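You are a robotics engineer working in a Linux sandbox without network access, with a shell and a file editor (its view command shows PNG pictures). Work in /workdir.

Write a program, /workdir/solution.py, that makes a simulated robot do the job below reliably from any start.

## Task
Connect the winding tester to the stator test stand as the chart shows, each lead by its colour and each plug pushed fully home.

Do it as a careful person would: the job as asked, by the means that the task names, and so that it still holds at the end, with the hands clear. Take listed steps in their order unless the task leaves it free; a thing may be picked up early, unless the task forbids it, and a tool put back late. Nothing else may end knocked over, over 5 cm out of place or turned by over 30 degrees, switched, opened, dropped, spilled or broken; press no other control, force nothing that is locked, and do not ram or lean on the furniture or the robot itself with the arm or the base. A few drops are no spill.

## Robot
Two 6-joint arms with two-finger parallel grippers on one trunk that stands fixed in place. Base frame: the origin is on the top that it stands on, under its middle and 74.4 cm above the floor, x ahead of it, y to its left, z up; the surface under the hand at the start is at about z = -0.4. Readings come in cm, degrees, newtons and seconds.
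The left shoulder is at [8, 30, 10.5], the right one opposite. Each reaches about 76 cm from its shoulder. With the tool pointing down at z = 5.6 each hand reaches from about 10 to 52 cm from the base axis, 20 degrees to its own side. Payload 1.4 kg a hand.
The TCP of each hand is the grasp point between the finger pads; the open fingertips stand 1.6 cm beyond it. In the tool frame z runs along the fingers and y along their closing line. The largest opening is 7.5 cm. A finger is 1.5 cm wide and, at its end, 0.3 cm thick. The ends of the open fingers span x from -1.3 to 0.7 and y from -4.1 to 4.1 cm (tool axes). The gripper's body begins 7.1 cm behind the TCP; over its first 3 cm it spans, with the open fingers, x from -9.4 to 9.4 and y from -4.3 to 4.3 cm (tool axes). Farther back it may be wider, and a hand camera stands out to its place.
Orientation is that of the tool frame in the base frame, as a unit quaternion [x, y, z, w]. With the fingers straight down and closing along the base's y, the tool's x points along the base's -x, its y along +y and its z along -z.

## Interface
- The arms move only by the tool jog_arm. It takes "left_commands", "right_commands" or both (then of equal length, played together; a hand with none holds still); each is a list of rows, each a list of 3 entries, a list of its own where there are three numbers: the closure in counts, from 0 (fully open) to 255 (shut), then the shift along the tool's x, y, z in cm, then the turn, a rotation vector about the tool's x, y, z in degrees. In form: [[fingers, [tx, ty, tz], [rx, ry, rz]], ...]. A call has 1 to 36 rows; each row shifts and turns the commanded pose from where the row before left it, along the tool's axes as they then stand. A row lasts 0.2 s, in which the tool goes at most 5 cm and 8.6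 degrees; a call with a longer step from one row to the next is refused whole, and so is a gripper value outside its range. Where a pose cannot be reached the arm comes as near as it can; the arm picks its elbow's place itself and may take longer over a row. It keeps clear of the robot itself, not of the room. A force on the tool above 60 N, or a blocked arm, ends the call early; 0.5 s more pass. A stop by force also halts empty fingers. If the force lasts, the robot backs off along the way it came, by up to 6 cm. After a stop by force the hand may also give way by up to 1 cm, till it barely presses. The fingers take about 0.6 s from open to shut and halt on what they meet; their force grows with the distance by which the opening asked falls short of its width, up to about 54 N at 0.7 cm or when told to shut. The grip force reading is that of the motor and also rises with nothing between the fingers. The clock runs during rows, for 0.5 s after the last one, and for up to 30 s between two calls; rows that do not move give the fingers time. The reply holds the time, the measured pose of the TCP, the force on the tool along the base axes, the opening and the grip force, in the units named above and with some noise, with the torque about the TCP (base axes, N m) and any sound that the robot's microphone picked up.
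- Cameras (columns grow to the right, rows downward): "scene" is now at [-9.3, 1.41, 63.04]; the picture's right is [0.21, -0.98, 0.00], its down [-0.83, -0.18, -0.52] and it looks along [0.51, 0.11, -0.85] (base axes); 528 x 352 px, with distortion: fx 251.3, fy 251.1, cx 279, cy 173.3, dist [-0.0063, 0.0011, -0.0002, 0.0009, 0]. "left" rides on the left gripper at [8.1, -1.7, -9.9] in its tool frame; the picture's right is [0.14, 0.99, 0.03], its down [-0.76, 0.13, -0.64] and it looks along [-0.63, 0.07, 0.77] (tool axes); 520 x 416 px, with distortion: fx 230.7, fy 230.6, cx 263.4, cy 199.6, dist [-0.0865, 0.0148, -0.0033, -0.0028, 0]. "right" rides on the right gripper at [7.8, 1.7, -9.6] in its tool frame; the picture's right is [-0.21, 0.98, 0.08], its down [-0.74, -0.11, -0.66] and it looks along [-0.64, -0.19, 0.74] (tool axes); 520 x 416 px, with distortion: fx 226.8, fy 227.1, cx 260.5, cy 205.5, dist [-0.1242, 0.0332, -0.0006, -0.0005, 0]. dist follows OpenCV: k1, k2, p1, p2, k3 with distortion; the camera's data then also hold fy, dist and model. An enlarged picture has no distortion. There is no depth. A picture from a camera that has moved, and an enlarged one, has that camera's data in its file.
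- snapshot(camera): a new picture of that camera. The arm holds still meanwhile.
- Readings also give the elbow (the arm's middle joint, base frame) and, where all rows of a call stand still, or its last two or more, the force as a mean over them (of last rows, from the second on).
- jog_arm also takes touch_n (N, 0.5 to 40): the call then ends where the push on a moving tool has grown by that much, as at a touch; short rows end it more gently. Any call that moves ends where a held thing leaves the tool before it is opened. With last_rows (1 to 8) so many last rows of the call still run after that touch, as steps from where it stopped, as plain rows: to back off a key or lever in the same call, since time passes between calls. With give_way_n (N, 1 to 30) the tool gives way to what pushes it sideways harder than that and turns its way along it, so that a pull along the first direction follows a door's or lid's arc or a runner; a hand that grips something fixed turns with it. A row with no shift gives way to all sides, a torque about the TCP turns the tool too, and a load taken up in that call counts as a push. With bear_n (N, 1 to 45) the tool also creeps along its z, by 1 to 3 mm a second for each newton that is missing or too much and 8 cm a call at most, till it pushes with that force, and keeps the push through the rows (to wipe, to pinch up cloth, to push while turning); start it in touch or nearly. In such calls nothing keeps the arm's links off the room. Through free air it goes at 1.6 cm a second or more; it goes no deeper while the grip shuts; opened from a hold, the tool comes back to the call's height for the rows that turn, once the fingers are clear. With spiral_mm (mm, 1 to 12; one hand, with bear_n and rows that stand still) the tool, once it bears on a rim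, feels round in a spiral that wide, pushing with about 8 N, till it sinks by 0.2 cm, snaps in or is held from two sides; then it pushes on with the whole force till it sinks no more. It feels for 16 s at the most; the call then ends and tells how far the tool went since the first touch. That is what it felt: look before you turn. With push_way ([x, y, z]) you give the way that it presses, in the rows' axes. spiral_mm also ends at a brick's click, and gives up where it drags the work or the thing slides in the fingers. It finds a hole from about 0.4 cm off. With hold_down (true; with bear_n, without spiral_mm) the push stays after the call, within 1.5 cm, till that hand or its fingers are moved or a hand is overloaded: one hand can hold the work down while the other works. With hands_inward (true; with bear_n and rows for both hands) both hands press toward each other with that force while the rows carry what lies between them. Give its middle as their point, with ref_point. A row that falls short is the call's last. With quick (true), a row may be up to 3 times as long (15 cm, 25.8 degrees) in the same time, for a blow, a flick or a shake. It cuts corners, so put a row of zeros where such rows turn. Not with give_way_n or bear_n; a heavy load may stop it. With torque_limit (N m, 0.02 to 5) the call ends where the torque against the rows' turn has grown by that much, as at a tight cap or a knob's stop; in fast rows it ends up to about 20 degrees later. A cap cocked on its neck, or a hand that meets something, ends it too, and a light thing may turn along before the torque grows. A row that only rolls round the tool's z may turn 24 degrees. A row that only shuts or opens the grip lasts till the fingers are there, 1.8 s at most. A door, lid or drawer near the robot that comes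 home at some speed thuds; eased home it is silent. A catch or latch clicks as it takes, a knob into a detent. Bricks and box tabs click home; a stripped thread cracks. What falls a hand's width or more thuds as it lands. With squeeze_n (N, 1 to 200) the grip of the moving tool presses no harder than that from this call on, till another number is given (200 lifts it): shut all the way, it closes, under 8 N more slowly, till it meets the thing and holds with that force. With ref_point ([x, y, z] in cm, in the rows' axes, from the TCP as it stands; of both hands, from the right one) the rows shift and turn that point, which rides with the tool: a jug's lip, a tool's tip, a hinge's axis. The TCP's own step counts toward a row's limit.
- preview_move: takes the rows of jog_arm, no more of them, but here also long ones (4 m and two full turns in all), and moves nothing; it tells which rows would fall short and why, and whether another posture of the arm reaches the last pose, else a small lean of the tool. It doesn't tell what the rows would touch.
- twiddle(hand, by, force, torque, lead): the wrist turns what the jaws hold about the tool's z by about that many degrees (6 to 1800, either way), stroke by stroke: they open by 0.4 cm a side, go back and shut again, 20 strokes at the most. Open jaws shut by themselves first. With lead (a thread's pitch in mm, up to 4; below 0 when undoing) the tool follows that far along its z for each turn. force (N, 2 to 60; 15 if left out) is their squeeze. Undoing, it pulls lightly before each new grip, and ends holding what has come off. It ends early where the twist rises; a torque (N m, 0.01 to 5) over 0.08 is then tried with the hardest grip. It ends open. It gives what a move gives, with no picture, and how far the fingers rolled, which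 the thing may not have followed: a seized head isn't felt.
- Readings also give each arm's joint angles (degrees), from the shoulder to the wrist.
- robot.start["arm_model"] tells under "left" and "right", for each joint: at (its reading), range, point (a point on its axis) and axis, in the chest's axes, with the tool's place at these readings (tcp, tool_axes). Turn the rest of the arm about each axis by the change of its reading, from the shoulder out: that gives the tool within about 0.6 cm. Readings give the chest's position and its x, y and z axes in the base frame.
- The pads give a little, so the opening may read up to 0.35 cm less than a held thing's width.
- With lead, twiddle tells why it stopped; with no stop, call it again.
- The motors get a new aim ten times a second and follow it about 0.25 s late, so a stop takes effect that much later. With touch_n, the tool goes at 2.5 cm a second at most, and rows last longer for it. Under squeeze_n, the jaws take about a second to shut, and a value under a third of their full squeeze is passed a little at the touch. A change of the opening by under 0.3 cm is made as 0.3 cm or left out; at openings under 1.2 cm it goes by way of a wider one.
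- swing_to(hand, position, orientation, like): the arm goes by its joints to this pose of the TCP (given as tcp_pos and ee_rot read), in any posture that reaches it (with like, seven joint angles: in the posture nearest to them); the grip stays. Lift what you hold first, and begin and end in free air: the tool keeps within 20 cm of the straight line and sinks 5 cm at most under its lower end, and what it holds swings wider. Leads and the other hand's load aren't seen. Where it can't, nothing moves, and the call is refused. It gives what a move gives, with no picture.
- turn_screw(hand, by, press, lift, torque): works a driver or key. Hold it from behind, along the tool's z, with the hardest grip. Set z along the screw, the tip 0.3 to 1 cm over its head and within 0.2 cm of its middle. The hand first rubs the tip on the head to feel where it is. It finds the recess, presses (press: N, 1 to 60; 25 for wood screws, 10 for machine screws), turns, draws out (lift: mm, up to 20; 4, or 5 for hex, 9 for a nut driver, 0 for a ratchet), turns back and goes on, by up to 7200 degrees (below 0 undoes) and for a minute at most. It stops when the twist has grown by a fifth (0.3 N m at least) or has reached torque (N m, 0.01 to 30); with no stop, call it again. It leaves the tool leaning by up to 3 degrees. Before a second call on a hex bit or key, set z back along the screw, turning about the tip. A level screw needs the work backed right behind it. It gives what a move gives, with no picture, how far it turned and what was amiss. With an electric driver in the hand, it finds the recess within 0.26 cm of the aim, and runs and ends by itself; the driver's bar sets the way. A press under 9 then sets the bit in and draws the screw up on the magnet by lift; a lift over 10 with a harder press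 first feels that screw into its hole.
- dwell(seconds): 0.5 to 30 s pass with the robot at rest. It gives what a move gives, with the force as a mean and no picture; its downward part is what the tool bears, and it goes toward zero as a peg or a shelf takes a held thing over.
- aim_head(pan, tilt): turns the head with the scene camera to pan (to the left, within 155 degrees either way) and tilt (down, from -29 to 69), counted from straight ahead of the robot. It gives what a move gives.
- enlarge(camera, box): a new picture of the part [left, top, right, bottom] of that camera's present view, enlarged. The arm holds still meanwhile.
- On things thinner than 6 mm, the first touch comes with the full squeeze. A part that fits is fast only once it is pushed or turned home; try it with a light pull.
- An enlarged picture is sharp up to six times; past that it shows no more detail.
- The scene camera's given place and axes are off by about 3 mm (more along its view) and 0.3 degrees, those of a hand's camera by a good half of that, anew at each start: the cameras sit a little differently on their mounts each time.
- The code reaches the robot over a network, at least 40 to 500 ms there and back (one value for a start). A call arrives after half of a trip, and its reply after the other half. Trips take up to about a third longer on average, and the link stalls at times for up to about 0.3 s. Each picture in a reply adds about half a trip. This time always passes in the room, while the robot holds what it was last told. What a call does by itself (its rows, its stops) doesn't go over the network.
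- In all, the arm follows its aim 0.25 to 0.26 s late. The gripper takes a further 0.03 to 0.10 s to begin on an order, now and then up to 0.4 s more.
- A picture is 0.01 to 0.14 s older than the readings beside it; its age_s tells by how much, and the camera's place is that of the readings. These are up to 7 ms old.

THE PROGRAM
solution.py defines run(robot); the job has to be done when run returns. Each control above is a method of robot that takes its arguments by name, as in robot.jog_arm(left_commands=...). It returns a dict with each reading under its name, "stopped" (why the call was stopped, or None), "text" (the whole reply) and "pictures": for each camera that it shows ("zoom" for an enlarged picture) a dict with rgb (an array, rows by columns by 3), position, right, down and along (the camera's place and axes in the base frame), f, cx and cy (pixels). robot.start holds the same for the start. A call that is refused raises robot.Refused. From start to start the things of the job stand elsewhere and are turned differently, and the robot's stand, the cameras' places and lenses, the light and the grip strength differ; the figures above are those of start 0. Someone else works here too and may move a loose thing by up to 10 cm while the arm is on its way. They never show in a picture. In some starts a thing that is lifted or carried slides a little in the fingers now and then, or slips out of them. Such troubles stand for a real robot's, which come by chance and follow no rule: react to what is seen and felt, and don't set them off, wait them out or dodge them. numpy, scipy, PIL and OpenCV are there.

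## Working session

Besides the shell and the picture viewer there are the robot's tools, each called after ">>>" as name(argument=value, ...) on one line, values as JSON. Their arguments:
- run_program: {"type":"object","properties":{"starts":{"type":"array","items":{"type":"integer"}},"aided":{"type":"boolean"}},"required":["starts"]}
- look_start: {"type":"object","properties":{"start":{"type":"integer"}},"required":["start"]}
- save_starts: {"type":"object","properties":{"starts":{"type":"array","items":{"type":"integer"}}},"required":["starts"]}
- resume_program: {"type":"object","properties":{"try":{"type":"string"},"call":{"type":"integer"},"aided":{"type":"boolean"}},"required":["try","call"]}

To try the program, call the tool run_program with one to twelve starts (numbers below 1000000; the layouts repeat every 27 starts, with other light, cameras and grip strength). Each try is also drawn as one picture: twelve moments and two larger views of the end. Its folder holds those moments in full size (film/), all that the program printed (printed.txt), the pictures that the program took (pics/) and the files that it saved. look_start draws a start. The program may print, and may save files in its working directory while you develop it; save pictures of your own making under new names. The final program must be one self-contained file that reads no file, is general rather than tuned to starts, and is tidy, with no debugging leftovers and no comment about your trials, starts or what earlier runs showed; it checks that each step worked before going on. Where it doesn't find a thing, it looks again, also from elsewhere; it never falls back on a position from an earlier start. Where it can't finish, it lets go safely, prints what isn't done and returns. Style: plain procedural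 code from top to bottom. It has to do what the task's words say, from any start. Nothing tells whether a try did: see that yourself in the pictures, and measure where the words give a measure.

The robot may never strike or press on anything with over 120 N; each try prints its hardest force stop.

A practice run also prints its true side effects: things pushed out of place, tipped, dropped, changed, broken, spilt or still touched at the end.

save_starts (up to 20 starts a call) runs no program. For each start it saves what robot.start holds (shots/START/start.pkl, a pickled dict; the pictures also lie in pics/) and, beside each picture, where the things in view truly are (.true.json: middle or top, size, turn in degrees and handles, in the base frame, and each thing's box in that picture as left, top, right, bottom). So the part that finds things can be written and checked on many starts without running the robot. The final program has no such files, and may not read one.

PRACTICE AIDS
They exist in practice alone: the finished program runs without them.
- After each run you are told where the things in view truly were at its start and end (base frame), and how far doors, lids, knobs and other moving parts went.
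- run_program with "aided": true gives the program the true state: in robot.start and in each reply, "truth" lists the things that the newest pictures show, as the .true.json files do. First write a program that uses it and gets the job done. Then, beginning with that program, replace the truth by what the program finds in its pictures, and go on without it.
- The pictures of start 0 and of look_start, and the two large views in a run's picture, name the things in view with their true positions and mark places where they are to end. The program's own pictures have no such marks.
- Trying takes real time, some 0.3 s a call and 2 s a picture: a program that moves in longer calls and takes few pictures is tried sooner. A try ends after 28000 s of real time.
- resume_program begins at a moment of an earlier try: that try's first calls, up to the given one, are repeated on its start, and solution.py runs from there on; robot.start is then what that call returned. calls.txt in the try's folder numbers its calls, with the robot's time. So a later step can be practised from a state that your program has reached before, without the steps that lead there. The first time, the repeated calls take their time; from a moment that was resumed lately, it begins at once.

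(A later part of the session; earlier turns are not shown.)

```bash
cd /workdir && cat parts/20_panels.py parts/30_plugs.py
```

```text
# ---------------------------------------------------------------- the two panels
# A panel's frame lies at its middle socket: x into the device, y to the left, z up.

def socket_places(device):
    return np.outer(np.arange(2, -3, -1) * SOCKET_PITCH * device["scale"], [0, 1, 0])


def panel_pose(cell, x, y, yaw, scale):
    return np.array([x, y, cell["table"] + SOCKET_HEIGHT * scale]), turn([0, 0, yaw])


def find_socket_rows(cell, views):
    """Rough poses of the devices, from rows of five evenly spaced discs."""
    height = cell["table"] + SOCKET_HEIGHT
    image, seen = table_map(views, height)
    image = np.log(blur(image, 0.8) + 12)
    steps = np.array([np.roll(image, np.round(5.0 * way).astype(int), (0, 1))
                      - np.roll(image, np.round(11.0 * way).astype(int), (0, 1)) for way in circle(12)])
    mean = steps.mean(0)
    contrast = np.linalg.norm(mean, axis=-1)
    spread = np.sort(np.linalg.norm(steps - mean, axis=-1), axis=0)[:10].mean(0)
    score = contrast / (contrast + 3 * spread + 0.15) * seen
    peaks = (score == ndimage.maximum_filter(score, 15)) & (score > 0.42)
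    spots = map_points(height)[peaks]
    near = ndimage.maximum_filter(score, 3)
    found = {}
    for first, last in itertools.permutations(spots, 2):
        across = first - last
        scale = np.linalg.norm(across) / (4 * SOCKET_PITCH)
        if not 0.85 < scale < 1.1 or abs(across[0]) > 1.2 * across[1]:
            continue
        pixels = map_pixels(np.linspace(first, last, 5))
        scores = np.sort(sample(near, pixels))
        kind = "stand" if sample(mean, pixels).mean() > 0 else "tester"
        if scores[1] > 0.42 and scores.mean() > found.get(kind, {"score": 0})["score"]:
            middle = (first + last) / 2
            found[kind] = {"kind": kind, "score": scores.mean(), "scale": scale, "plugged": {},
                           "pose": panel_pose(cell, middle[0], middle[1], heading(across) - 90, scale)}
    return found


def panel_grid(device, margin=0.0):
    """Points of the panel's face in its own frame, as the rows and columns of a picture."""
    half = round(DEVICE_WIDTH / 2 * device["scale"] * PRINT_RES)
    top = round((PANEL_HEIGHT[device["kind"]] - SOCKET_HEIGHT) * device["scale"] * PRINT_RES)
    bottom = round(SOCKET_HEIGHT * device["scale"] * PRINT_RES)
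    extra = round(margin * PRINT_RES)
    z, y = np.mgrid[top + extra:-bottom - extra - 1:-1, half + extra:-half - extra - 1:-1] / PRINT_RES
    return np.stack([np.zeros_like(y), y, z], -1)


def panel_pixels(grid, points):
    return (grid[0, 0, 1:] - np.asarray(points)[..., 1:]) * PRINT_RES


def disc_centre(image, guess, radius):
    """Centre of the disc whose rim lies about that far from the guess, and how unround it is."""
    ways = circle(48)
    radii = np.arange(0.62 * radius, 1.38 * radius, 0.5)
    profile = sample(image, guess + ways[:, None] * radii[:, None])
    slope = np.linalg.norm(np.gradient(profile, axis=1), axis=-1)
    best = slope[:, 1:-1].argmax(1) + 1
    each = np.arange(len(ways))
    rim = ways * (radii[best] + 0.5 * peak_offset(*(slope[each, best + k] for k in (-1, 0, 1))))[:, None]
    fit = least_squares(lambda c: np.linalg.norm(rim - c[:2], axis=1) - c[2], [0, 0, radius],
                        loss="cauchy", f_scale=0.7)
    return guess + fit.x[:2], np.median(np.abs(fit.fun))


def measure_panel(cell, device, view):
    """Refines a device's pose in a close picture and keeps its print. False if it doesn't fit."""
    for _ in range(3):
        grid = panel_grid(device)
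        image = blur(resample(view, place(device["pose"], grid))[0], 1.0)
        discs = [disc_centre(image, guess, DISC_RADIUS * device["scale"] * PRINT_RES)
                 for guess in panel_pixels(grid, socket_places(device))]
        centres = np.array([np.r_[0, grid[0, 0, 1:] - centre / PRINT_RES] for centre, _ in discs])
        seen = project(view, place(device["pose"], centres))

        def misfit(guess):
            sockets = place(panel_pose(cell, *guess), socket_places({"scale": guess[3]}))
            return (project(view, sockets) - seen).ravel()

        fit = least_squares(misfit, [*device["pose"][0][:2], heading(device["pose"][1][:, 0]), device["scale"]])
        device.update(pose=panel_pose(cell, *fit.x), scale=fit.x[3])
    grid = panel_grid(device)
    image, inside = resample(view, place(device["pose"], grid))
    note("panel", device["kind"], fit.x, np.abs(fit.fun).max(), max(d[1] for d in discs))  #DBG
    if np.abs(fit.fun).max() > 1.0 or max(unround for _, unround in discs) > 0.8:
        return False
    sockets = panel_pixels(grid, socket_places(device)).round().astype(int)
    allowed = np.zeros(image.shape[:2], np.uint8)
    allowed[22:-22, 22:-22] = inside[22:-22, 22:-22] > 16
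    for socket in sockets:
        cv2.circle(allowed, socket.tolist(), 24, 0, -1)
    corners = cv2.goodFeaturesToTrack(blur(image.mean(-1), 1.5), 70, 0.02, 13, mask=allowed, blockSize=15)
    marks = [(*socket, 22) for socket in sockets] + [(*corner, 14) for corner in corners[:, 0].astype(int)]
    device.update(print=image, marks=marks)
    return True


def match_scores(image, device, mark, reach):
    """Correlation of one patch of the print with a picture of the panel that has a margin of reach."""
    column, row, half = mark
    rows, columns = device["print"].shape[:2]
    top, bottom = max(row - half, 0), min(row + half + 1, rows)
    left, right = max(column - half, 0), min(column + half + 1, columns)
    return cv2.matchTemplate(image[top:bottom + 2 * reach, left:right + 2 * reach],
                             blur(device["print"], 1.0)[top:bottom, left:right], cv2.TM_CCOEFF_NORMED)


def match_marks(device, view, camera, reach):
    """For each mark of the print: its place on the panel and its correlation round where it should show."""
    image, inside = resample({**view, "pose": camera}, panel_grid(device, reach / PRINT_RES))
    image[inside < 0] = image.mean((0, 1))
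    image = blur(image, 1.0) + np.indices(image.shape).sum(0).astype(np.float32) % 2
    grid = panel_grid(device)
    return (np.array([grid[row, column] for column, row, _ in device["marks"]]),
            np.array([match_scores(image, device, mark, reach) for mark in device["marks"]]))


def fit_camera(view, camera, expected, points, shifts, noise):
    """The camera pose that explains marks seen shifted on the panel, held loosely to the expected one."""
    seen = project({**view, "pose": camera}, points - np.c_[np.zeros(len(shifts)), shifts] / PRINT_RES)
    per_cm = view["f"][0] / np.linalg.norm(points - camera[0], axis=1, keepdims=True)

    def misfit(change):
        pose = nudge(camera, change)
        error = (project({**view, "pose": pose}, points) - seen) / per_cm / noise
        return np.r_[error.ravel(), gap(expected[0], pose) / expected[1]]

    fit = least_squares(misfit, np.zeros(6), loss="soft_l1")
    fit = least_squares(misfit, fit.x, loss="cauchy", f_scale=1.5)
    return nudge(camera, fit.x), np.linalg.norm(fit.fun[:-6].reshape(-1, 2), axis=1) * noise


def locate_camera(device, view, doubt):
    """Pose of a hand's camera in the panel's frame, found from the print, or None.

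    doubt is how many degrees the view's own pose may be off."""
    camera = chain(invert(device["pose"]), view["pose"])
    expected = camera, np.r_[[5.0] * 3, [doubt] * 3]
    reach = 90
    points, scores = match_marks(device, view, camera, reach)
    votes = ndimage.maximum_filter(np.clip(scores - 0.55, 0, 1) ** 2, (1, 7, 7))[:, ::2, ::2]
    spread = -(points - points.mean(0))[:, 1:] * PRINT_RES
    best = 0, None
    for slant, stretch in itertools.product(np.arange(-5, 6) * 0.025, np.arange(-3, 4) * 0.03):
        shifts = stretch * spread + slant * spread[:, ::-1] * [-1, 1]
        total = sum(np.roll(vote, -np.round(shift[::-1] / 2).astype(int), (0, 1))
                    for vote, shift in zip(votes, shifts))
        if total.max() > best[0]:
            best = total.max(), shifts + 2 * np.array(np.unravel_index(total.argmax(), total.shape))[::-1] - reach
    if best[1] is None:
        return None
    camera, _ = fit_camera(view, camera, expected, points, best[1], 0.5)
    for reach, noise in ((12, 0.08), (6, 0.03), (4, 0.02)):
        points, scores = match_marks(device, view, camera, reach)
        kept, shifts = [], []
        for point, score in zip(points, scores):
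            row, column = np.unravel_index(score.argmax(), score.shape)
            if score.max() > 0.78 and 0 < row < 2 * reach and 0 < column < 2 * reach:
                kept.append(point)
                shifts.append([column - reach + peak_offset(*score[row, column - 1:column + 2]),
                               row - reach + peak_offset(*score[row - 1:row + 2, column])])
        if len(kept) < 5:
            return None
        camera, errors = fit_camera(view, camera, expected, np.array(kept), np.array(shifts), noise)
    good = np.array(kept)[errors < 0.06]
    STAT.update(marks=len(points), kept=len(kept), good=len(good), med=round(float(np.median(errors)), 3))  #DBG
    return camera if len(good) >= max(5, 0.6 * len(kept)) and np.ptp(good[:, 1]) > 3.5 else None


# ---------------------------------------------------------------- the plugs
# A plug's frame lies in the middle of its body: x toward the pin, z up.

def lying_height(cell):
    return cell["table"] + PLUG_HALF[2] * cell["scale"]


def level(pose):
    return pose[0], turn([0, 0, heading(pose[1][:, 0])])


def tints(image):
    """Red over green, blue over green and brightness, all as logarithms."""
    red, green, blue = np.moveaxis(np.log(np.asarray(image, np.float32) + 8), -1, 0)
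    return np.stack([red - green, blue - green, np.maximum(red, np.maximum(green, blue))], -1)


def likeness(image, colour):
    """From 0 to 1, how much each pixel looks like a lead of that colour."""
    tint = tints(image)
    off = np.linalg.norm(tint[..., :2], axis=-1)
    if colour == "black":
        bench = np.percentile(tint[..., 2], 75)
        return np.clip((bench - tint[..., 2] - 0.45) / 0.3, 0, 1) * np.clip((0.45 - off) / 0.2, 0, 1)
    wanted = np.array(TINTS[colour], np.float32)
    share = tint[..., :2] @ wanted / (wanted @ wanted)
    aligned = share * np.linalg.norm(wanted) / (off + 1e-6)
    return np.clip((share - 0.45) / 0.25, 0, 1) * np.clip((aligned - 0.8) / 0.08, 0, 1)


def plug_stencil(yaw, res):
    """Weights that answer to a plug seen from above: body and tail on, all round it off."""
    x, y = np.mgrid[4.4:-4.41:-1 / res, 4.4:-4.41:-1 / res]
    along, across, _ = np.moveaxis(np.stack([x, y, 0 * x], -1) @ turn([0, 0, yaw]), -1, 0)
    across = np.abs(across)
    parts = [(1.0, (np.abs(along) < 1.4) & (across < 0.55)),
             (-0.7, (np.abs(along) < 1.8) & (np.abs(across - 1.45) < 0.25)),
             (-0.6, (np.abs(along - 2.75) < 0.45) & (across < 0.7)),
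             (-0.4, (np.abs(along + 3.1) < 0.5) & (np.abs(across - 1.0) < 0.35)),
             (0.3, (np.abs(along + 2.9) < 0.7) & (across < 0.17))]
    return sum(weight * part / part.sum() for weight, part in parts).astype(np.float32)


def plug_candidates(shown, height):
    """Likely poses of plugs in a map of one colour, the best first."""
    small = blur(shown, 1.0)[::2, ::2]
    yaws = np.arange(0, 360, 10)
    scores = np.array([cv2.filter2D(small, -1, plug_stencil(yaw, MAP_RES / 2)) for yaw in yaws])
    best = scores.max(0)
    peaks = np.argwhere((best == ndimage.maximum_filter(best, 11)) & (best > 0.55))
    peaks = sorted(map(tuple, peaks), key=lambda peak: -best[peak])
    points = map_points(height)[::2, ::2]
    return [(best[peak], (points[peak], turn([0, 0, yaws[scores[:, peak[0], peak[1]].argmax()]])))
            for peak in peaks]


def plug_cloud(scale):
    """Points on the rounded corners of a plug's body."""
    ways = [way for way in itertools.product((0, 0.3, 0.62, 1), repeat=3) if max(way) == 1]
    corner = PLUG_HALF - PLUG_ROUNDING + PLUG_ROUNDING * unit(ways)
    return scale * np.concatenate([corner * signs for signs in itertools.product((-1, 1), repeat=3)])


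def outline(view, pose, cloud):
    """Points of a convex body that lie on its outline in the picture, and the outward normals there."""
    pixels = project(view, place(pose, cloud))
    hull = cv2.convexHull(pixels.astype(np.float32), returnPoints=False).ravel()
    hull = np.r_[hull, hull[0]]
    sides = np.diff(pixels[hull], axis=0)
    along = np.r_[0, np.cumsum(np.linalg.norm(sides, axis=1))]
    spots = (np.arange(96) + 0.5) / 96 * along[-1]
    points = np.stack([np.interp(spots, along, values) for values in cloud[hull].T], -1)
    return points, unit(sides[np.searchsorted(along, spots) - 1][:, ::-1] * [1, -1])


def fill(view, points):
    """The pixels that the hull of these points covers."""
    mask = np.zeros(view["image"].shape[:2], np.float32)
    return cv2.fillConvexPoly(mask, cv2.convexHull(project(view, points).round().astype(np.int32)), 1.0)


def find_edges(view, shown, pixels, normals, reach, width):
    """Where the colour ends along each normal, and how clearly."""
    steps = np.arange(-reach - width, reach + width, 0.5)
    spots = pixels[:, None] + normals[:, None] * steps[:, None]
    window = np.r_[np.ones(round(2 * width)), 0, -np.ones(round(2 * width))] / round(2 * width)
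    drop = ndimage.correlate1d(sample(shown, spots), window, axis=1)
    slope = np.linalg.norm(ndimage.gaussian_filter1d(sample(view["image"], spots), 1.6, axis=1, order=1), axis=-1)
    score = np.clip(drop, 0, 1) ** 2 * np.sqrt(slope) * np.clip(1.2 - 0.5 * np.abs(steps) / reach, 0, 1)
    best = np.clip((score * (np.abs(steps) <= reach)).argmax(1), 3, len(steps) - 4)
    each = np.arange(len(pixels))
    best += np.argmax([slope[each, best + k] for k in range(-2, 3)], axis=0) - 2
    return steps[best] + 0.5 * peak_offset(*(slope[each, best + k] for k in (-1, 0, 1))), drop[each, best]


def edge_likeness(view, colour, per_cm):
    """Like likeness, for close views. Black is told from its soft shadow by being darker than what lies next to it."""
    image = blur(view["image"], max(1.0, 0.02 * per_cm))
    if colour != "black":
        return likeness(image, colour)
    tint = tints(image)
    grey = np.clip((0.5 - np.linalg.norm(tint[..., :2], axis=-1)) / 0.2, 0, 1)
    return 0.5 + 0.5 * np.minimum(np.tanh((blur(tint[..., 2], 0.15 * per_cm) - tint[..., 2]) / 0.08), grey)


def fit_plug(cell, view, colour, guess, doubt, search):
    """The plug's pose from its outline, and the share of the outline that fits.

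    doubt tells how far the guess may be off along and about its own axes;
    the plug is sought up to search cm from it. Seen from behind, its long faces
    mirror the room, so that only its rear face counts."""
    cloud = whole = plug_cloud(cell["scale"])
    if unit(guess[0] - view["pose"][0]) @ guess[1][:, 0] > 0.89:
        cloud = whole[whole[:, 0] < 0]
    per_cm = view["f"][0] / ((guess[0] - view["pose"][0]) @ view["pose"][1][:, 2])
    body, hull, around = (fill(view, place(guess, points)) for points in (cloud, whole, whole + 0.3 * np.sign(whole)))
    if per_cm < 0 or body.sum() < (0.8 * per_cm) ** 2:
        return guess, 0.0
    shown = edge_likeness(view, colour, per_cm)
    rim = around - hull
    if colour == "black":
        soft = blur(body, 0.1 * per_cm)
        body, rim = body * (1 - soft), soft * (1 - body)
    left, top, wide, high = cv2.boundingRect(around.astype(np.uint8))
    stencil = (body / body.sum() - 0.7 * rim / max(rim.sum(), 1))[top:top + high, left:left + wide]
    far = round(search * per_cm)
    area = np.pad(shown, far)[top:top + high + 2 * far, left:left + wide + 2 * far]
    away = np.hypot(*np.mgrid[-far:far + 1, -far:far + 1]) / far
    shift = np.array(cv2.minMaxLoc(cv2.matchTemplate(area, stencil, cv2.TM_CCORR) - 0.1 * away ** 2)[3]) - far
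    change = np.zeros(6)
    for reach in (None, 0.35, 0.2, 0.12, 0.08):
        points, normals = outline(view, nudge(guess, change), cloud)
        pixels = project(view, place(nudge(guess, change), points))
        if reach is None:
            offsets, clear, noise = normals @ shift, np.ones(len(points)), 0.3
        else:
            offsets, clear = find_edges(view, shown, pixels, normals, max(reach * per_cm, 2), max(0.1 * per_cm, 2))
            noise = max(reach / 4, 0.5 / per_cm)
        weight = np.clip((clear - 0.12) / 0.25, 0, 1)

        def errors(change):
            moved = project(view, place(nudge(guess, change), points)) - pixels
            return ((moved * normals).sum(1) - offsets) / per_cm / noise

        def misfit(change):
            error = errors(change)
            return np.r_[0.5 * weight * np.sign(error) * np.sqrt(np.log1p(error ** 2)), change / doubt]

        change = least_squares(misfit, change, x_scale=[0.1, 0.1, 0.1, 3, 3, 3], max_nfev=15).x
    keep("fit", view=view, colour=colour, guess=guess, doubt=doubt, search=search, scale=cell["scale"], pose=nudge(guess, change), edges=pixels + normals * offsets[:, None], weight=weight)  #DBG
    return nudge(guess, change), np.mean(weight * (np.abs(errors(change)) < 2))


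def fit_pitch(cell, view, pose, doubt):
    """Tips a plug that is seen from behind about its rear face, till its top ends where the picture shows."""
    pitches = np.arange(-9, 9.01, 0.1)
    rear = np.array([(PLUG_ROUNDING - PLUG_HALF[0]) * cell["scale"], 0, 0])
    poses = [chain(nudge(pose, [*rear, 0, -pitch, 0]), (-rear, np.eye(3))) for pitch in pitches]
    edge = np.outer(np.linspace(-0.3, 0.3, 25), [0, 1, 0]) + PLUG_HALF[2] * cell["scale"] * UP
    pixels = project(view, [place(each, edge - rear) for each in poses])
    start = project(view, place(pose, edge + rear))
    beyond = (pixels - start)[:, 0] @ unit(pixels[-1, 0] - pixels[0, 0]) > 0.3 * np.linalg.norm(start[-1] - start[0])
    slope = np.linalg.norm(np.median(ndimage.gaussian_filter1d(
        np.log(sample(view["image"], pixels) + 20), 2.0, axis=0, order=1), axis=1), axis=1) * beyond
    earlier = np.maximum.accumulate(np.r_[np.zeros(8), slope[:-8]])
    score = slope / (earlier + 0.004) * np.exp(-0.5 * (pitches / doubt) ** 2)
    best = (score * (slope == ndimage.maximum_filter1d(slope, 9))).argmax()
    note("pitch", pitches[best], score[best], slope[best] * 100)  #DBG
    amend(pose=poses[best] if score[best] > 1.0 else pose)  #DBG
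    return poses[best] if score[best] > 1.0 else pose
```

```bash
cd /workdir && cat parts/50_looking.py parts/60_handling.py parts/90_job.py
```

```text
# ---------------------------------------------------------------- looking

def snapshot(cell, camera):
    view = as_view(cell["robot"].snapshot(camera=camera)["pictures"][camera])
    view["id"] = STAT["pics"]  #DBG
    if camera in HANDS:
        view["pose"] = chain(tool_pose(cell, camera), cell[camera]["mount"])
    cell["lenses"][camera] = view
    return view


def close_up(cell, camera, point, span):
    """An enlarged picture that shows span cm from side to side round a point."""
    lens = cell["lenses"][camera]
    if camera in HANDS:
        lens = {**lens, "pose": chain(tool_pose(cell, camera), cell[camera]["mount"])}
    size = np.array(lens["image"].shape[1::-1])
    depth = max((point - lens["pose"][0]) @ lens["pose"][1][:, 2], 1.0)
    box = np.ceil(size * np.clip(span * lens["f"][0] / depth / size[0], 1 / 6, 0.9))
    corner = np.clip(project(lens, point) - box / 2, 0, size - box).round()
    reply = cell["robot"].enlarge(camera=camera, box=np.r_[corner, corner + box].astype(int).tolist())
    view = as_view(reply["pictures"]["zoom"])
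    view["id"] = STAT["pics"]  #DBG
    return {**view, "pose": lens["pose"]}


def scan_bench(cell):
    """Enlarged pictures of the head camera that together show the whole work place."""
    return [close_up(cell, "scene", np.array([x, y, cell["table"]]), 52) for x in (43, 19) for y in (32, 0, -32)]


def survey_devices(cell, views):
    """Finds both devices in the head camera's pictures. False if one is missing."""
    found = find_socket_rows(cell, views)
    for kind, device in found.items():
        if measure_panel(cell, device, close_up(cell, "scene", device["pose"][0] + UP, 31)):
            cell["devices"][kind] = device
    if len(cell["devices"]) < 2:
        return False
    cell["scale"] = np.mean([device["scale"] for device in cell["devices"].values()])
    return True


def follow_device(cell, device):
    """Finds a device again, also if it has been moved. Gives a close view in its panel's frame, or None."""
    for shift in sorted(itertools.product((0, -5, 5, -10, 10), repeat=2), key=np.linalg.norm):
        guess = shifted(device["pose"], [*shift, 0])
        view = close_up(cell, "scene", guess[0] + UP, 31)
        camera = locate_camera({**device, "pose": guess}, view, 2.0)
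        if camera:
            sockets = socket_places(device)
            seen = project({**view, "pose": camera}, sockets)

            def misfit(spot):
                return (project(view, place(panel_pose(cell, *spot, device["scale"]), sockets)) - seen).ravel()

            spot = least_squares(misfit, [*guess[0][:2], heading(guess[1][:, 0])]).x
            note("follow", device["kind"], shift, spot, STAT)  #DBG
            device["pose"] = panel_pose(cell, *spot, device["scale"])
            return {**view, "pose": chain(invert(device["pose"]), view["pose"])}
    note("follow FAILED", device["kind"])  #DBG
    return None


def behind_something(cell, point):
    """Whether the head camera sees a device or the robot on its way to this point."""
    eye = cell["lenses"]["scene"]["pose"][0]
    return room_at(cell, point + np.outer(np.linspace(0, 0.25, 30), eye - point)).min() < -0.2


def map_leads(cell):
    """Maps where each colour shows on the bench."""
    image, seen = table_map(scan_bench(cell), lying_height(cell))
    cell["maps"] = {colour: likeness(blur(image, 1.0), colour) * seen for colour in COLOURS}
    keep_map(image)  #DBG


def room_on_bench(cell, colour):
    """A map of how far it is to the nearest lead of another colour. Small dark patches are shadows."""
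    shown = {name: cell["maps"][name] > 0.5 for name in COLOURS}
    own = ndimage.binary_dilation(shown.pop(colour), iterations=2)
    if "black" in shown:
        patches, _ = ndimage.label(ndimage.binary_opening((cell["maps"]["black"] > 0.8) & ~own, np.ones((2, 2))))
        shown["black"] = (patches > 0) & (np.bincount(patches.ravel())[patches] > 1.5 * MAP_RES ** 2)
    return ndimage.distance_transform_edt(own | ~np.any(list(shown.values()), axis=0)).astype(np.float32) / MAP_RES


def likely_plugs(cell, colour):
    return [(score, pose) for score, pose in plug_candidates(cell["maps"][colour], lying_height(cell))
            if not behind_something(cell, pose[0])]


def loose_plugs(cell, colour, count):
    """Poses of up to count plugs of a colour that lie on the bench."""
    found = []
    for score, guess in likely_plugs(cell, colour)[:6]:
        if sum(merit > 1.7 for merit, _ in found) == count:
            break
        view = close_up(cell, "scene", guess[0], 20)
        pose, quality = fit_plug(cell, view, colour, guess, [0.5, 0.5, 0.02, 3, 3, 10], 0.6)
        note("candidate", colour, pose[0], heading(pose[1][:, 0]), score, quality)  #DBG
        found.append((score + quality, level(pose)))
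    return [pose for merit, pose in sorted(found, key=lambda each: -each[0])[:count] if merit > 1.3]


def sight_panel(cell, hand, device):
    """The panel's pose as this hand's camera sees it, or None."""
    view = snapshot(cell, hand)
    camera = locate_camera(device, view, 1.0)
    if not camera: note("NO PANEL", STAT)  #DBG
    return camera and chain(view["pose"], invert(camera))


def calibrate(cell, hand):
    """Shows the panels to the hand's camera from several sides, to learn where the hand truly is."""
    arm = cell[hand]
    arm["opening"] = FULL_OPENING
    far, near = sorted(cell["devices"].values(), key=lambda device: SIDE[hand] * device["pose"][0][1])
    for device, back, aside, up, yaw, tilt in ((near, 11, 0, 9, 0, 20), (near, 10, 6, 5, -25, 25), (near, 7, 0, 4, 0, 38),
                                               (near, 10, -6, 5, 25, 25), (far, 9, 5, 6, -25, 38)):
        pose = np.array([-back, SIDE[hand] * aside, up]), hand_axes(SIDE[hand] * yaw, tilt)
        if travel(cell, hand, chain(device["pose"], pose)):
            camera = locate_camera(device, snapshot(cell, hand), 1.5 if arm["sightings"] else 5.0)
            note("sighting", hand, camera is not None, STAT)  #DBG
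            if camera:
                add_sighting(cell, hand, chain(device["pose"], camera))
    return len(arm["sightings"]) > 1


# ---------------------------------------------------------------- picking up and laying down
# A grip is the tool's pose in the frame of a plug that lies on the bench.

def grip_pose(cell, axes, along, above):
    """The grip whose fingertips lie that far along the plug, and that far above the bench."""
    tips = np.array([FINGER_CORNER + [-x, side * (PICK_OPENING / 2 + 0.3), 0]
                     for x in (0, FINGER_SLOPE[1][0]) for side in (-1, 1)]) @ axes.T
    middle = tips.mean(0)
    return np.array([along - middle[0], -middle[1], above - PLUG_HALF[2] * cell["scale"] - tips[:, 2].min()]), axes


def plugging_grip(cell):
    """Leaning back so far that the gripper stays behind the plug's front."""
    return grip_pose(cell, hand_axes(0, PLUGGING_TILT), 0.0, 0.22)


def ease(cell, hand, tools):
    """For each pose of the tool, from 0 to 1, how easily the hand gets there; below 0 if it doesn't."""
    joints, room = solve(cell[hand]["fitted"], tools)
    return np.minimum(np.minimum((room - 3) / 12, (clearance(cell, hand, joints, PICK_OPENING) - 0.3) / 1.5), 1)


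def ready_to_plug(cell, hand, colour, plug):
    """Whether the hand can take the plug with the plugging grip where it lies."""
    tool = chain(plug, plugging_grip(cell))
    around = place(plug, list(itertools.product(np.arange(-2, 2.1, 0.5), np.arange(-1.5, 1.6, 0.5), [0])))
    room = sample(room_on_bench(cell, colour), map_pixels(around)).min()
    note("ready?", ease(cell, hand, [tool, shifted(tool, HOVER * UP)]), room)  #DBG
    return room > 0.4 and ease(cell, hand, [tool, shifted(tool, HOVER * UP)]).min() > 0.2


def choose_grip(cell, wanted, colour, plug):
    """Merit, hand and grip of the best way to pick a plug up, the wanted hand first; None if there's none."""
    styles = np.array(list(itertools.product((0, 180), (-28, -14, 0, 14, 28, 42), (-24, -12, 0, 12, 24),
                                             (-0.8, 0, 0.8))))
    grips = [grip_pose(cell, hand_axes(flip, tilt, lean), along, max(0.45 - abs(lean) / 45, 0.05))
             for flip, tilt, lean, along in styles]
    tools = [chain(plug, grip) for grip in grips]
    fingers = np.array(list(itertools.product((-0.4, 0, 0.4), (-1.5, -1.1, 0, 1.1, 1.5), [0])))
    spots = place(plug, fingers + np.outer(styles[:, 3], [1, 0, 0])[:, None])
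    room = sample(room_on_bench(cell, colour), map_pixels(spots))
    merits = 2 * np.minimum(room, 0.4).mean(1) - np.abs(styles - [0, 8, 0, 0]) @ [0.004, 0.012, 0.04, 0.15]
    options = []
    for hand in HANDS:
        easy = np.minimum(ease(cell, hand, tools), ease(cell, hand, [raised(tool, HOVER) for tool in tools]))
        options += [(merit + each - 1.5 * (hand != wanted), hand, grip)
                    for merit, each, grip in zip(merits, easy, grips) if each > 0]
    if options: note("grip", [(o[0], o[1], styles[[g is o[2] for g in grips]]) for o in [max(options, key=lambda o: o[0])]])  #DBG
    return max(options, key=lambda option: option[0], default=None)


def raised(tool, height):
    """The tool drawn up from a plug, without brushing it sideways."""
    across = tool[1][:, 1]
    return shifted(tool, height * unit(UP - across[2] * across))


def choose_spot(cell, hand, wanted, colour, plug, held, margin):
    """A free place to lay a plug so that the wanted hand can take it for plugging.

    The cable turns the plug back a little, so it is turned margin degrees farther than needed."""
    side, was = SIDE[wanted], heading(plug[1][:, 0])
    grid = np.array(list(itertools.product(np.arange(15, 42, 2.5), side * np.arange(-21, 40, 2.5),
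                                           np.arange(-90, 91, 15))))
    positions, axes = np.c_[grid[:, :2], np.full(len(grid), plug[0][2])], turn(np.outer(grid[:, 2], UP))
    around = np.array(list(itertools.product(np.arange(-4, 3.1), (-1.5, 0, 1.5), [0])))
    around = positions[:, None] + around @ axes.transpose(0, 2, 1)
    free = np.minimum(sample(room_on_bench(cell, colour), map_pixels(around)), room_at(cell, around) - 2).min(1)
    pivots = positions - 8 * axes[:, :, 0]
    cost = (1.5 * np.maximum(2.5 - free, 0) + 0.012 * np.abs(wrap(grid[:, 2] - was))
            + 0.08 * np.linalg.norm(pivots - place(plug, [-8, 0, 0]), axis=1))
    for device in cell["devices"].values():
        if colour in device["plugged"]:
            anchor = place(device["pose"], socket_places(device)[device["sockets"][colour]] - [6, 0, 0])
            span = np.linalg.norm(positions - 4 * axes[:, :, 0] - anchor, axis=1)
            cost += np.maximum(span - 0.8 * CABLE_LENGTH * cell["scale"], 0)
    cost += 0.1 * np.maximum((pivots - place(plug, [-8, 0, 0])) @ plug[1][:, 0], 0)
    best = np.argsort(cost)[:1500]
    spots = list(zip(positions[best], axes[best]))
    sprung = [nudge(spot, [0, 0, 0, 0, 0, np.sign(was) * margin]) for spot in spots]
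    laying = ease(cell, hand, [shifted(chain(spot, invert(held)), rise * UP) for rise in (0, HOVER) for spot in spots])
    taking = ease(cell, wanted, [chain(spot, plugging_grip(cell)) for spot in spots + sprung])
    astray = 0.1 * np.linalg.norm(grid[best] - [30, 22 * side, 0], axis=1) / 3
    cost = (cost[best] + 100 * (laying.reshape(2, -1).min(0) < 0.15)
            + (4 + astray) * (taking.reshape(2, -1).min(0) < 0.4))
    note("spot", grid[best][cost.argmin()], cost.min(), free[best][cost.argmin()])  #DBG
    return spots[cost.argmin()] if cost.min() < 100 else plug


def sight_plug(cell, hand, colour, guess, search, turns=(0,)):
    """The pose of a lying plug in the hand camera's picture, or None."""
    view = close_up(cell, hand, guess[0], 6 + 3 * search)
    doubt = [0.4 + search / 2] * 3 + [2, 2, 3 + 2 * search]
    for yaw in turns:
        pose, quality = fit_plug(cell, view, colour, nudge(guess, [0, 0, 0, 0, 0, yaw]), doubt, search)
        note("sight", colour, search, yaw, "off", chain(invert(guess), pose)[0], turn_vector(guess[1].T @ pose[1]), quality)  #DBG
        if quality > 0.45:
            return level(pose)
    return None


def holds_plug(cell, hand):
    """Whether the fingers stand as wide as one plug."""
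    return -0.3 < cell["reply"][f"{hand}_width"] - 2 * PLUG_HALF[1] * cell["scale"] < 0.15


def take(cell, hand, colour, plug, grip):
    """Picks a plug up and tells where it lay, or None if it isn't in the hand."""
    arm = cell[hand]
    arm["opening"] = PICK_OPENING + 1.0
    if not travel(cell, hand, raised(chain(plug, grip), HOVER)):
        return None
    plug = sight_plug(cell, hand, colour, plug, 2.0, (0, -15, 15))
    if not plug or not glide(cell, hand, raised(chain(plug, grip), 2.0), within=0.15):
        return None
    plug = sight_plug(cell, hand, colour, plug, 0.8)
    arm["opening"] = PICK_OPENING
    if plug and glide(cell, hand, chain(plug, grip), 0.7, within=0.12):
        plug = sight_plug(cell, hand, colour, plug, 0.5) or plug
        position, axes = chain(invert(tool_pose(cell, hand)), plug)
        ahead = unit(axes[:, 0] * [1, 0, 1])
        arm["held"] = position * [1, 0, 1], np.array([ahead, np.sign(axes[1, 1]) * np.array([0, 1, 0]),
                                                      np.sign(axes[1, 1]) * np.cross(ahead, [0, 1, 0])]).T
        note("rel", chain(invert(plug), tool_pose(cell, hand))[0] - grip[0], cell["reply"][hand + "_contact_force"])  #DBG
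        set_fingers(cell, hand, 0.0)
        if holds_plug(cell, hand) and glide(cell, hand, raised(tool_pose(cell, hand), HOVER)) and holds_plug(cell, hand):
            return plug
    note("TAKE FAILED", cell["reply"][hand + "_width"])  #DBG
    let_go(cell, hand)
    return None


def let_go(cell, hand):
    set_fingers(cell, hand, PICK_OPENING)
    cell[hand]["held"] = None
    glide(cell, hand, raised(tool_pose(cell, hand), HOVER))


def lay_down(cell, hand, spot):
    goal = chain(spot, invert(cell[hand]["held"]))
    if travel(cell, hand, shifted(goal, HOVER * UP), 2.5):
        glide(cell, hand, goal, 1.0)
    let_go(cell, hand)


# ---------------------------------------------------------------- the job

def standing_out(cell, device, colour, view):
    """How far a plug stands out of its socket in a view of the panel, or None if it isn't there."""
    home = socket_places(device)[device["sockets"][colour]] - [PLUG_HALF[0] * cell["scale"], 0, 0], np.eye(3)
    pose, quality = fit_plug(cell, view, colour, home, [0.6, 0.03, 0.01, 8, 0.5, 0.5], 0.5)
    note("seat", device["kind"], colour, home[0][0] - pose[0][0], turn_vector(pose[1]), quality)  #DBG
    return home[0][0] - pose[0][0] if quality > 0.3 else None


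def look_round(cell):
    """With the hands out of the way, sees where the devices and the leads now are."""
    for hand in HANDS:
        park(cell, hand)
    for device in cell["devices"].values():
        view = follow_device(cell, device)
        for colour in device["plugged"] if view else ():
            standing_out(cell, device, colour, view)
    map_leads(cell)


def open_devices(cell, colour):
    """The devices that still lack this lead, from left to right."""
    return sorted((device for device in cell["devices"].values() if colour not in device["plugged"]),
                  key=lambda device: -device["pose"][0][1])


def next_lead(cell, setbacks, layings):
    """The lead to go on with: a begun one first, then the one nearest to the devices."""
    def rank(colour):
        count = len(open_devices(cell, colour))
        ahead = [max(place(invert(device["pose"]), pose[0])[0] for device in cell["devices"].values()) + pose[0][0]
                 for _, pose in likely_plugs(cell, colour)[:count]]
        if FIRST: return FIRST.index(colour) if setbacks[colour] < 2 else 9  #DBG
        return setbacks[colour] // 3, count, not layings[colour], -max(ahead, default=0)

    return min((colour for colour in COLOURS if open_devices(cell, colour) and setbacks[colour] < 9),
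               key=rank, default=None)


def advance_lead(cell, colour, layings):
    """Plugs one end of a lead in, or lays it ready for that. False if neither came off."""
    devices = open_devices(cell, colour)
    plugs = sorted(loose_plugs(cell, colour, len(devices)), key=lambda plug: -plug[0][1])
    if len(plugs) < len(devices):
        devices = [min(devices, key=lambda device: abs(device["pose"][0][1] - plug[0][1])) for plug in plugs]
    ends = [(device, plug, plugging_hand(cell, device, colour)) for device, plug in zip(devices, plugs)]
    if ONLY: ends = [e for e in ends if e[0]["kind"] in ONLY] or ends  #DBG
    for device, plug, hand in ends:
        if ready_to_plug(cell, hand, colour, plug):
            note("== PLUG", colour, device["kind"])  #DBG
            lay = take(cell, hand, colour, plug, plugging_grip(cell))
            if lay and not plug_in(cell, hand, device, colour):
                lay_down(cell, hand, lay)
            layings[colour] = 0
            return colour in device["plugged"]
    options = [(choose_grip(cell, wanted, colour, plug), wanted, plug) for _, plug, wanted in ends]
    options = [option for option in options if option[0]]
    if not options:
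        return False
    (_, hand, grip), wanted, plug = max(options, key=lambda option: option[0][0])
    note("== RELAY", colour, hand, "for", wanted)  #DBG
    lay = take(cell, hand, colour, plug, grip)
    if not lay:
        return False
    margin = min(20 + 12 * layings[colour], 50)
    lay_down(cell, hand, choose_spot(cell, hand, wanted, colour, lay, cell[hand]["held"], margin))
    layings[colour] += 1
    return layings[colour] < 3


def run(robot):
    cell = {"robot": robot, "reply": robot.start, "table": -0.55, "devices": {}, "snaps": 0,
            "lenses": {camera: as_view(picture) for camera, picture in robot.start["pictures"].items()}}
    for hand in HANDS:
        cell[hand] = new_arm(robot.start, hand)
    for hand in HANDS:
        park(cell, hand)
    robot.aim_head(pan=0, tilt=55)
    snapshot(cell, "scene")
    survey_devices(cell, scan_bench(cell))
    cell["devices"]["tester"].update(sockets=dict(zip(COLOURS, range(5))))
    cell["devices"]["stand"].update(sockets=dict(zip(COLOURS, (1, 2, 3, 4, 0))))
    for hand in HANDS:
        calibrate(cell, hand)
        park(cell, hand)
    work(cell)


def work(cell):
    setbacks, layings = dict.fromkeys(COLOURS, 0), dict.fromkeys(COLOURS, 0)
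    while True:
        if checkpoint(cell): break  #DBG
        look_round(cell)
        colour = next_lead(cell, setbacks, layings)
        if not colour:
            break
        if not advance_lead(cell, colour, layings):
            note("SETBACK", colour)  #DBG
            setbacks[colour] += 1
```

```bash
cd /workdir && cat > dev/g2.py <<'EOF'
import pickle,sys,numpy as np
np.set_printoptions(precision=1,suppress=True,linewidth=200)
R=pickle.load(open(f'runs/{sys.argv[1]}/R.pkl','rb'))
for r in R:
    if r and int(sys.argv[2])<=r['call']<=int(sys.argv[3]):
        print(r['call'],r['variant'][0],r['force'],'q',r['q'],'ld',r['aim']-r['q'],'W',r['W'][:3]@r['mouth'][1],r['W'][3:]@r['mouth'][1]*10,'ang',r['ang'],'m %.2f'%r['mv'],'mz %.2f'%r['mouth'][0][2])
EOF
python3 dev/g2.py 021_start23 570 662
```

```text
570 p 0 q [ 24.    3.4 127.5   8.  110.5  17. ] ld [ 0.2  0.1  0.4  0.4 -0.2  0.4] W [-3.3  0.  -0.8] [-0.5  0.7 -0.4] ang [-0.8  0.3  1.9] m 0.00 mz 3.02
572 p 4 q [ 23.6   3.7 126.9   8.5 110.2  16.8] ld [-0.4  0.4 -0.9 -5.7  1.   1.3] W [-13.5  -2.3  -0. ] [ 0.  -0.5 -0.1] ang [-0.6  0.8  2. ] m 0.16 mz 3.06
574 p 6 q [ 23.1   4.  126.5   8.3 109.7  16.7] ld [-0.4  0.2 -1.1 -8.   2.4  1.2] W [-12.4  -1.9   0.2] [-0.7  1.4  0.1] ang [-0.2  0.8  2. ] m 0.20 mz 3.10
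576 p 8 q [ 23.    4.2 126.5   7.7 109.9  16.6] ld [-0.8  0.3 -2.  -9.5  2.7  1. ] W [-14.1  -2.   -0.2] [-0.5  1.6  0.3] ang [-0.1  0.4  1.8] m 0.25 mz 3.13
578 p 10 q [ 22.9   4.4 126.2   7.7 109.9  16.5] ld [ -1.1   0.4  -2.7 -11.8   3.4   0.9] W [-19.9  -4.4   0.2] [1.2 0.9 0.7] ang [-0.1  0.4  1.8] m 0.29 mz 3.16
580 p 12 q [ 22.8   4.6 125.9   7.8 110.   16.5] ld [ -1.3   0.3  -3.  -14.3   3.8   0.7] W [-22.5  -4.1  -0.5] [ 0.7 -0.7 -0.6] ang [-0.2  0.5  1.8] m 0.35 mz 3.20
582 p 14 q [ 22.8   4.6 125.9   7.7 110.   16.3] ld [ -1.6   0.3  -3.6 -16.5   4.5   0.9] W [-24.3  -2.9   0.9] [ 0.5 -0.  -1.4] ang [-0.2  0.5  1.7] m 0.41 mz 3.23
584 p 16 q [ 22.7   4.6 125.9   7.6 110.1  16.3] ld [ -1.8   0.2  -4.  -18.8   5.    0.7] W [-28.   -2.4  -0.5] [ 0.3  0.  -0.5] ang [-0.2  0.5  1.7] m 0.49 mz 3.30
586 p 18 q [ 22.7   4.5 125.9   7.5 110.1  16.2] ld [ -2.    0.1  -4.5 -20.9   5.7   0.8] W [-29.2  -3.5  -0.6] [ 0.1  1.1 -0.3] ang [-0.2  0.4  1.7] m 0.54 mz 3.34
588 p 20 q [ 22.6   4.5 125.9   7.3 110.2  16.1] ld [ -2.2   0.1  -5.  -23.    6.2   0.8] W [-28.6  -3.6  -0. ] [-0.1  3.3  0.5] ang [-0.1  0.3  1.7] m 0.59 mz 3.40
590 p 22 q [ 22.2   5.3 125.5   6.1 110.3  15.9] ld [ -2.1  -0.8  -5.1 -24.1   6.7   0.8] W [-25.8  -1.7  -3.6] [-0.7  5.8  0.3] ang [ 0.1 -0.4  0.5] m 0.89 mz 3.42
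594 w 0 q [ 22.5   5.6 125.6   6.9 109.5  16.3] ld [ 0.2 -0.   0.5  0.5 -0.3  0.1] W [-3.7 -0.5  0.6] [ 1.  -1.8 -0.9] ang [-0.1 -0.1  0.8] m 0.00 mz 2.95
596 w -4 q [ 23.4   5.4 126.3   6.2 110.3  17.9] ld [ 1.  -0.2  1.4  7.3 -0.6  0.8] W [ 4.7  0.9 -2.2] [-0.3 -0.   0.2] ang [ 0.3 -0.7 -0.3] m -0.22 mz 2.86
598 w -6 q [ 23.7   5.5 126.1   6.8 110.5  18.1] ld [ 1.4 -0.3  2.2  9.  -1.6  1. ] W [ 7.1  0.8 -2.6] [ 0.3  0.  -0.1] ang [ 0.  -0.7 -0.5] m -0.38 mz 2.79
600 w -8 q [ 23.8   5.3 126.4   6.5 110.3  18.4] ld [ 1.7 -0.1  2.4 11.9 -2.3  0.7] W [ 9.   0.8 -3.3] [ 0.5 -0.8  0.3] ang [ 0.2 -0.8 -0.6] m -0.45 mz 2.73
602 w -10 q [ 23.9   5.4 126.2   7.1 110.2  18.7] ld [ 1.8 -0.1  3.1 13.6 -2.9  0.6] W [10.1  0.2 -3.4] [ 0.3 -1.1  0.6] ang [ 0.2 -0.6 -0.8] m -0.56 mz 2.67
606 w 0 q [ 23.2   5.4 126.    6.5 110.9  18. ] ld [ 0.5  0.1  0.4  0.5 -0.4  0.4] W [-2.  -0.6 -1.6] [-0.3  0.9 -0.7] ang [ 0.  -0.7 -0.7] m 0.00 mz 2.99
608 w 4 q [ 22.2   5.8 124.6   8.1 108.9  15.6] ld [-0.5  0.4 -0.9 -5.9  0.8  0.6] W [-12.4  -1.   -0.2] [-0.2 -0.4 -1.1] ang [-0.3  0.8  1.4] m 0.15 mz 3.07
610 w 6 q [ 21.9   5.9 124.4   8.4 108.4  15.5] ld [-0.6  0.3 -1.1 -6.6  2.   0.4] W [-10.6   0.3   1.2] [-1.3  1.2 -0.9] ang [0.1 1.2 1.5] m 0.17 mz 3.09
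612 w 8 q [ 21.8   6.  124.5   8.2 108.6  15.4] ld [-0.8  0.2 -1.6 -8.8  2.5  0.4] W [-15.6  -0.3   1.6] [-0.2  0.9 -0.9] ang [-0.1  1.1  1.6] m 0.24 mz 3.09
614 w 10 q [ 21.7   6.  124.3   8.3 108.5  15.5] ld [ -1.    0.2  -1.9 -11.2   3.2   0.3] W [-14.8   0.5   0.6] [-1.5  2.  -0.5] ang [0.1 1.1 1.5] m 0.29 mz 3.15
616 w 12 q [ 21.8   6.  124.4   8.  108.8  15.3] ld [ -1.3   0.1  -2.6 -13.2   3.6   0.4] W [-17.4  -0.1   1.3] [-0.5  3.1 -0.5] ang [-0.1  0.9  1.5] m 0.33 mz 3.17
618 w 14 q [ 21.7   6.  124.1   8.2 108.7  15.4] ld [ -1.4  -0.   -2.8 -15.8   4.3   0.2] W [-19.9  -1.4   0.5] [-0.8  2.4 -0.8] ang [0.  1.1 1.3] m 0.37 mz 3.23
620 w 16 q [ 21.6   6.1 123.9   8.5 108.7  15.3] ld [ -1.6  -0.2  -3.  -18.4   4.8   0.1] W [-20.4  -0.3   1.1] [-0.8  2.4 -0.4] ang [-0.   1.2  1.3] m 0.45 mz 3.30
622 w 18 q [ 21.3   6.4 123.6   8.3 108.6  14.9] ld [ -1.6  -0.6  -3.3 -20.5   5.5   0.5] W [-22.   -0.6   0.9] [-0.4  2.8 -0.1] ang [-0.   1.3  0.9] m 0.68 mz 3.35
624 w 20 q [ 19.9   8.5 123.6   1.3 108.7  12.1] ld [ -0.7  -2.7  -3.9 -16.4   5.3   2.4] W [-11.7   0.2  -7.5] [-1.4  7.1  3.5] ang [-0.3 -3.3 -1.3] m 3.17 mz 3.47
628 w 0 q [ 20.    8.7 123.8   1.9 107.8  11.6] ld [ 0.3  0.   0.4  0.5 -0.2  0.5] W [-3.8  0.4 -1.1] [ 0.4 -0.7 -0.9] ang [-0.8 -1.7 -0.6] m 0.00 mz 3.01
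630 w -4 q [ 20.    8.6 123.6   3.  106.4  12. ] ld [ 0.8 -0.1  1.1  5.6 -0.5  0.8] W [ 0.7 -0.9 -2.1] [-0.4 -0.5 -0.1] ang [ 0.  -0.8  0.1] m -0.30 mz 2.89
632 w -6 q [ 20.7   8.4 123.7   3.6 107.3  12.8] ld [ 1.   0.   1.8  7.4 -1.6  0.8] W [ 5.2 -0.8 -1.7] [-0.1 -0.1  0.2] ang [-0.3 -0.7  0.1] m -0.60 mz 2.84
636 r 0 q [ 20.3   8.5 123.3   3.8 107.6  12.5] ld [ 0.4 -0.   0.5  0.4 -0.4  0.3] W [-3.3 -1.1 -2.2] [-0.   0.5 -0.7] ang [-0.4 -0.5  0.1] m 0.00 mz 2.98
638 r 4 q [ 19.3   8.9 121.9   5.7 105.9  11.9] ld [-0.4  0.4 -0.8 -4.2  0.5 -0.3] W [-13.3  -0.2   1. ] [ 0.7 -3.  -2.2] ang [0.3 0.9 0.8] m 0.10 mz 3.01
640 r 6 q [ 19.3   8.9 121.9   5.6 106.1  11.7] ld [-0.8  0.3 -1.2 -6.6  0.9 -0.3] W [-14.    0.4  -0. ] [ 0.3 -1.1 -1.1] ang [0.1 0.8 0.7] m 0.18 mz 3.06
642 r 8 q [ 18.9   9.  121.8   5.3 105.8  11.2] ld [-0.7  0.1 -1.7 -8.6  1.5 -0. ] W [-14.2  -0.4   0.1] [-0.6  1.1 -0.7] ang [0.  0.7 0.5] m 0.38 mz 3.10
644 r 10 q [ 18.2   9.4 121.7   4.1 105.1  10.1] ld [ -0.6  -0.2  -2.2 -10.1   2.    0.4] W [-13.3  -0.1  -0.5] [-0.9  2.3 -0.6] ang [ 0.2  0.1 -0.2] m 0.88 mz 3.16
648 w 0 q [ 18.4   9.4 121.7   4.5 104.6  10. ] ld [ 0.3  0.   0.4  0.5 -0.2  0.4] W [-2.3  0.7 -1.1] [-0.3  0.6 -0.5] ang [-0.1  0.3  0.2] m 0.00 mz 2.97
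650 w -4 q [ 19.2   9.  123.2   2.5 105.3  10.7] ld [ 0.8 -0.3  1.5  5.5 -0.5  0.9] W [ 2.5 -1.  -3.1] [-0.7  0.4  0.1] ang [ 0.1 -1.  -0.3] m -0.15 mz 2.89
652 w -6 q [ 19.5   8.8 123.    3.7 105.5  11.1] ld [ 1.1  0.1  2.1  7.  -1.1  0.8] W [ 4.5 -0.4 -2. ] [-0.5 -0.   0.4] ang [-0.1 -0.3  0.2] m -0.46 mz 2.86
656 p 0 q [ 19.    8.9 122.5   4.1 105.7  10.7] ld [ 0.3  0.1  0.4  0.4 -0.4  0.3] W [-5.7 -0.9 -0.4] [ 0.3 -0.6 -0.9] ang [-0.3 -0.   0.4] m 0.00 mz 2.97
658 p 4 q [ 18.5   9.2 121.6   5.2 104.8  10.2] ld [-0.6  0.3 -0.8 -4.2  0.1 -0.2] W [-12.9  -0.3  -0.5] [ 0.3 -2.  -1.3] ang [0.  0.8 0.8] m 0.09 mz 2.99
660 p 6 q [ 18.3   9.4 121.3   5.4 104.7   9.9] ld [-0.7  0.2 -1.  -6.9  0.8 -0.1] W [-12.2   0.2  -0.2] [-0.1  0.2 -1.1] ang [-0.   0.9  0.8] m 0.22 mz 3.05
662 p 8 q [ 17.8   9.6 120.9   5.2 104.1   9.1] ld [-0.5 -0.1 -1.2 -9.2  1.6  0.4] W [-14.5  -0.5  -2. ] [ 0.   0.5 -0.4] ang [-0.   0.9  0.6] m 0.50 mz 3.13
```

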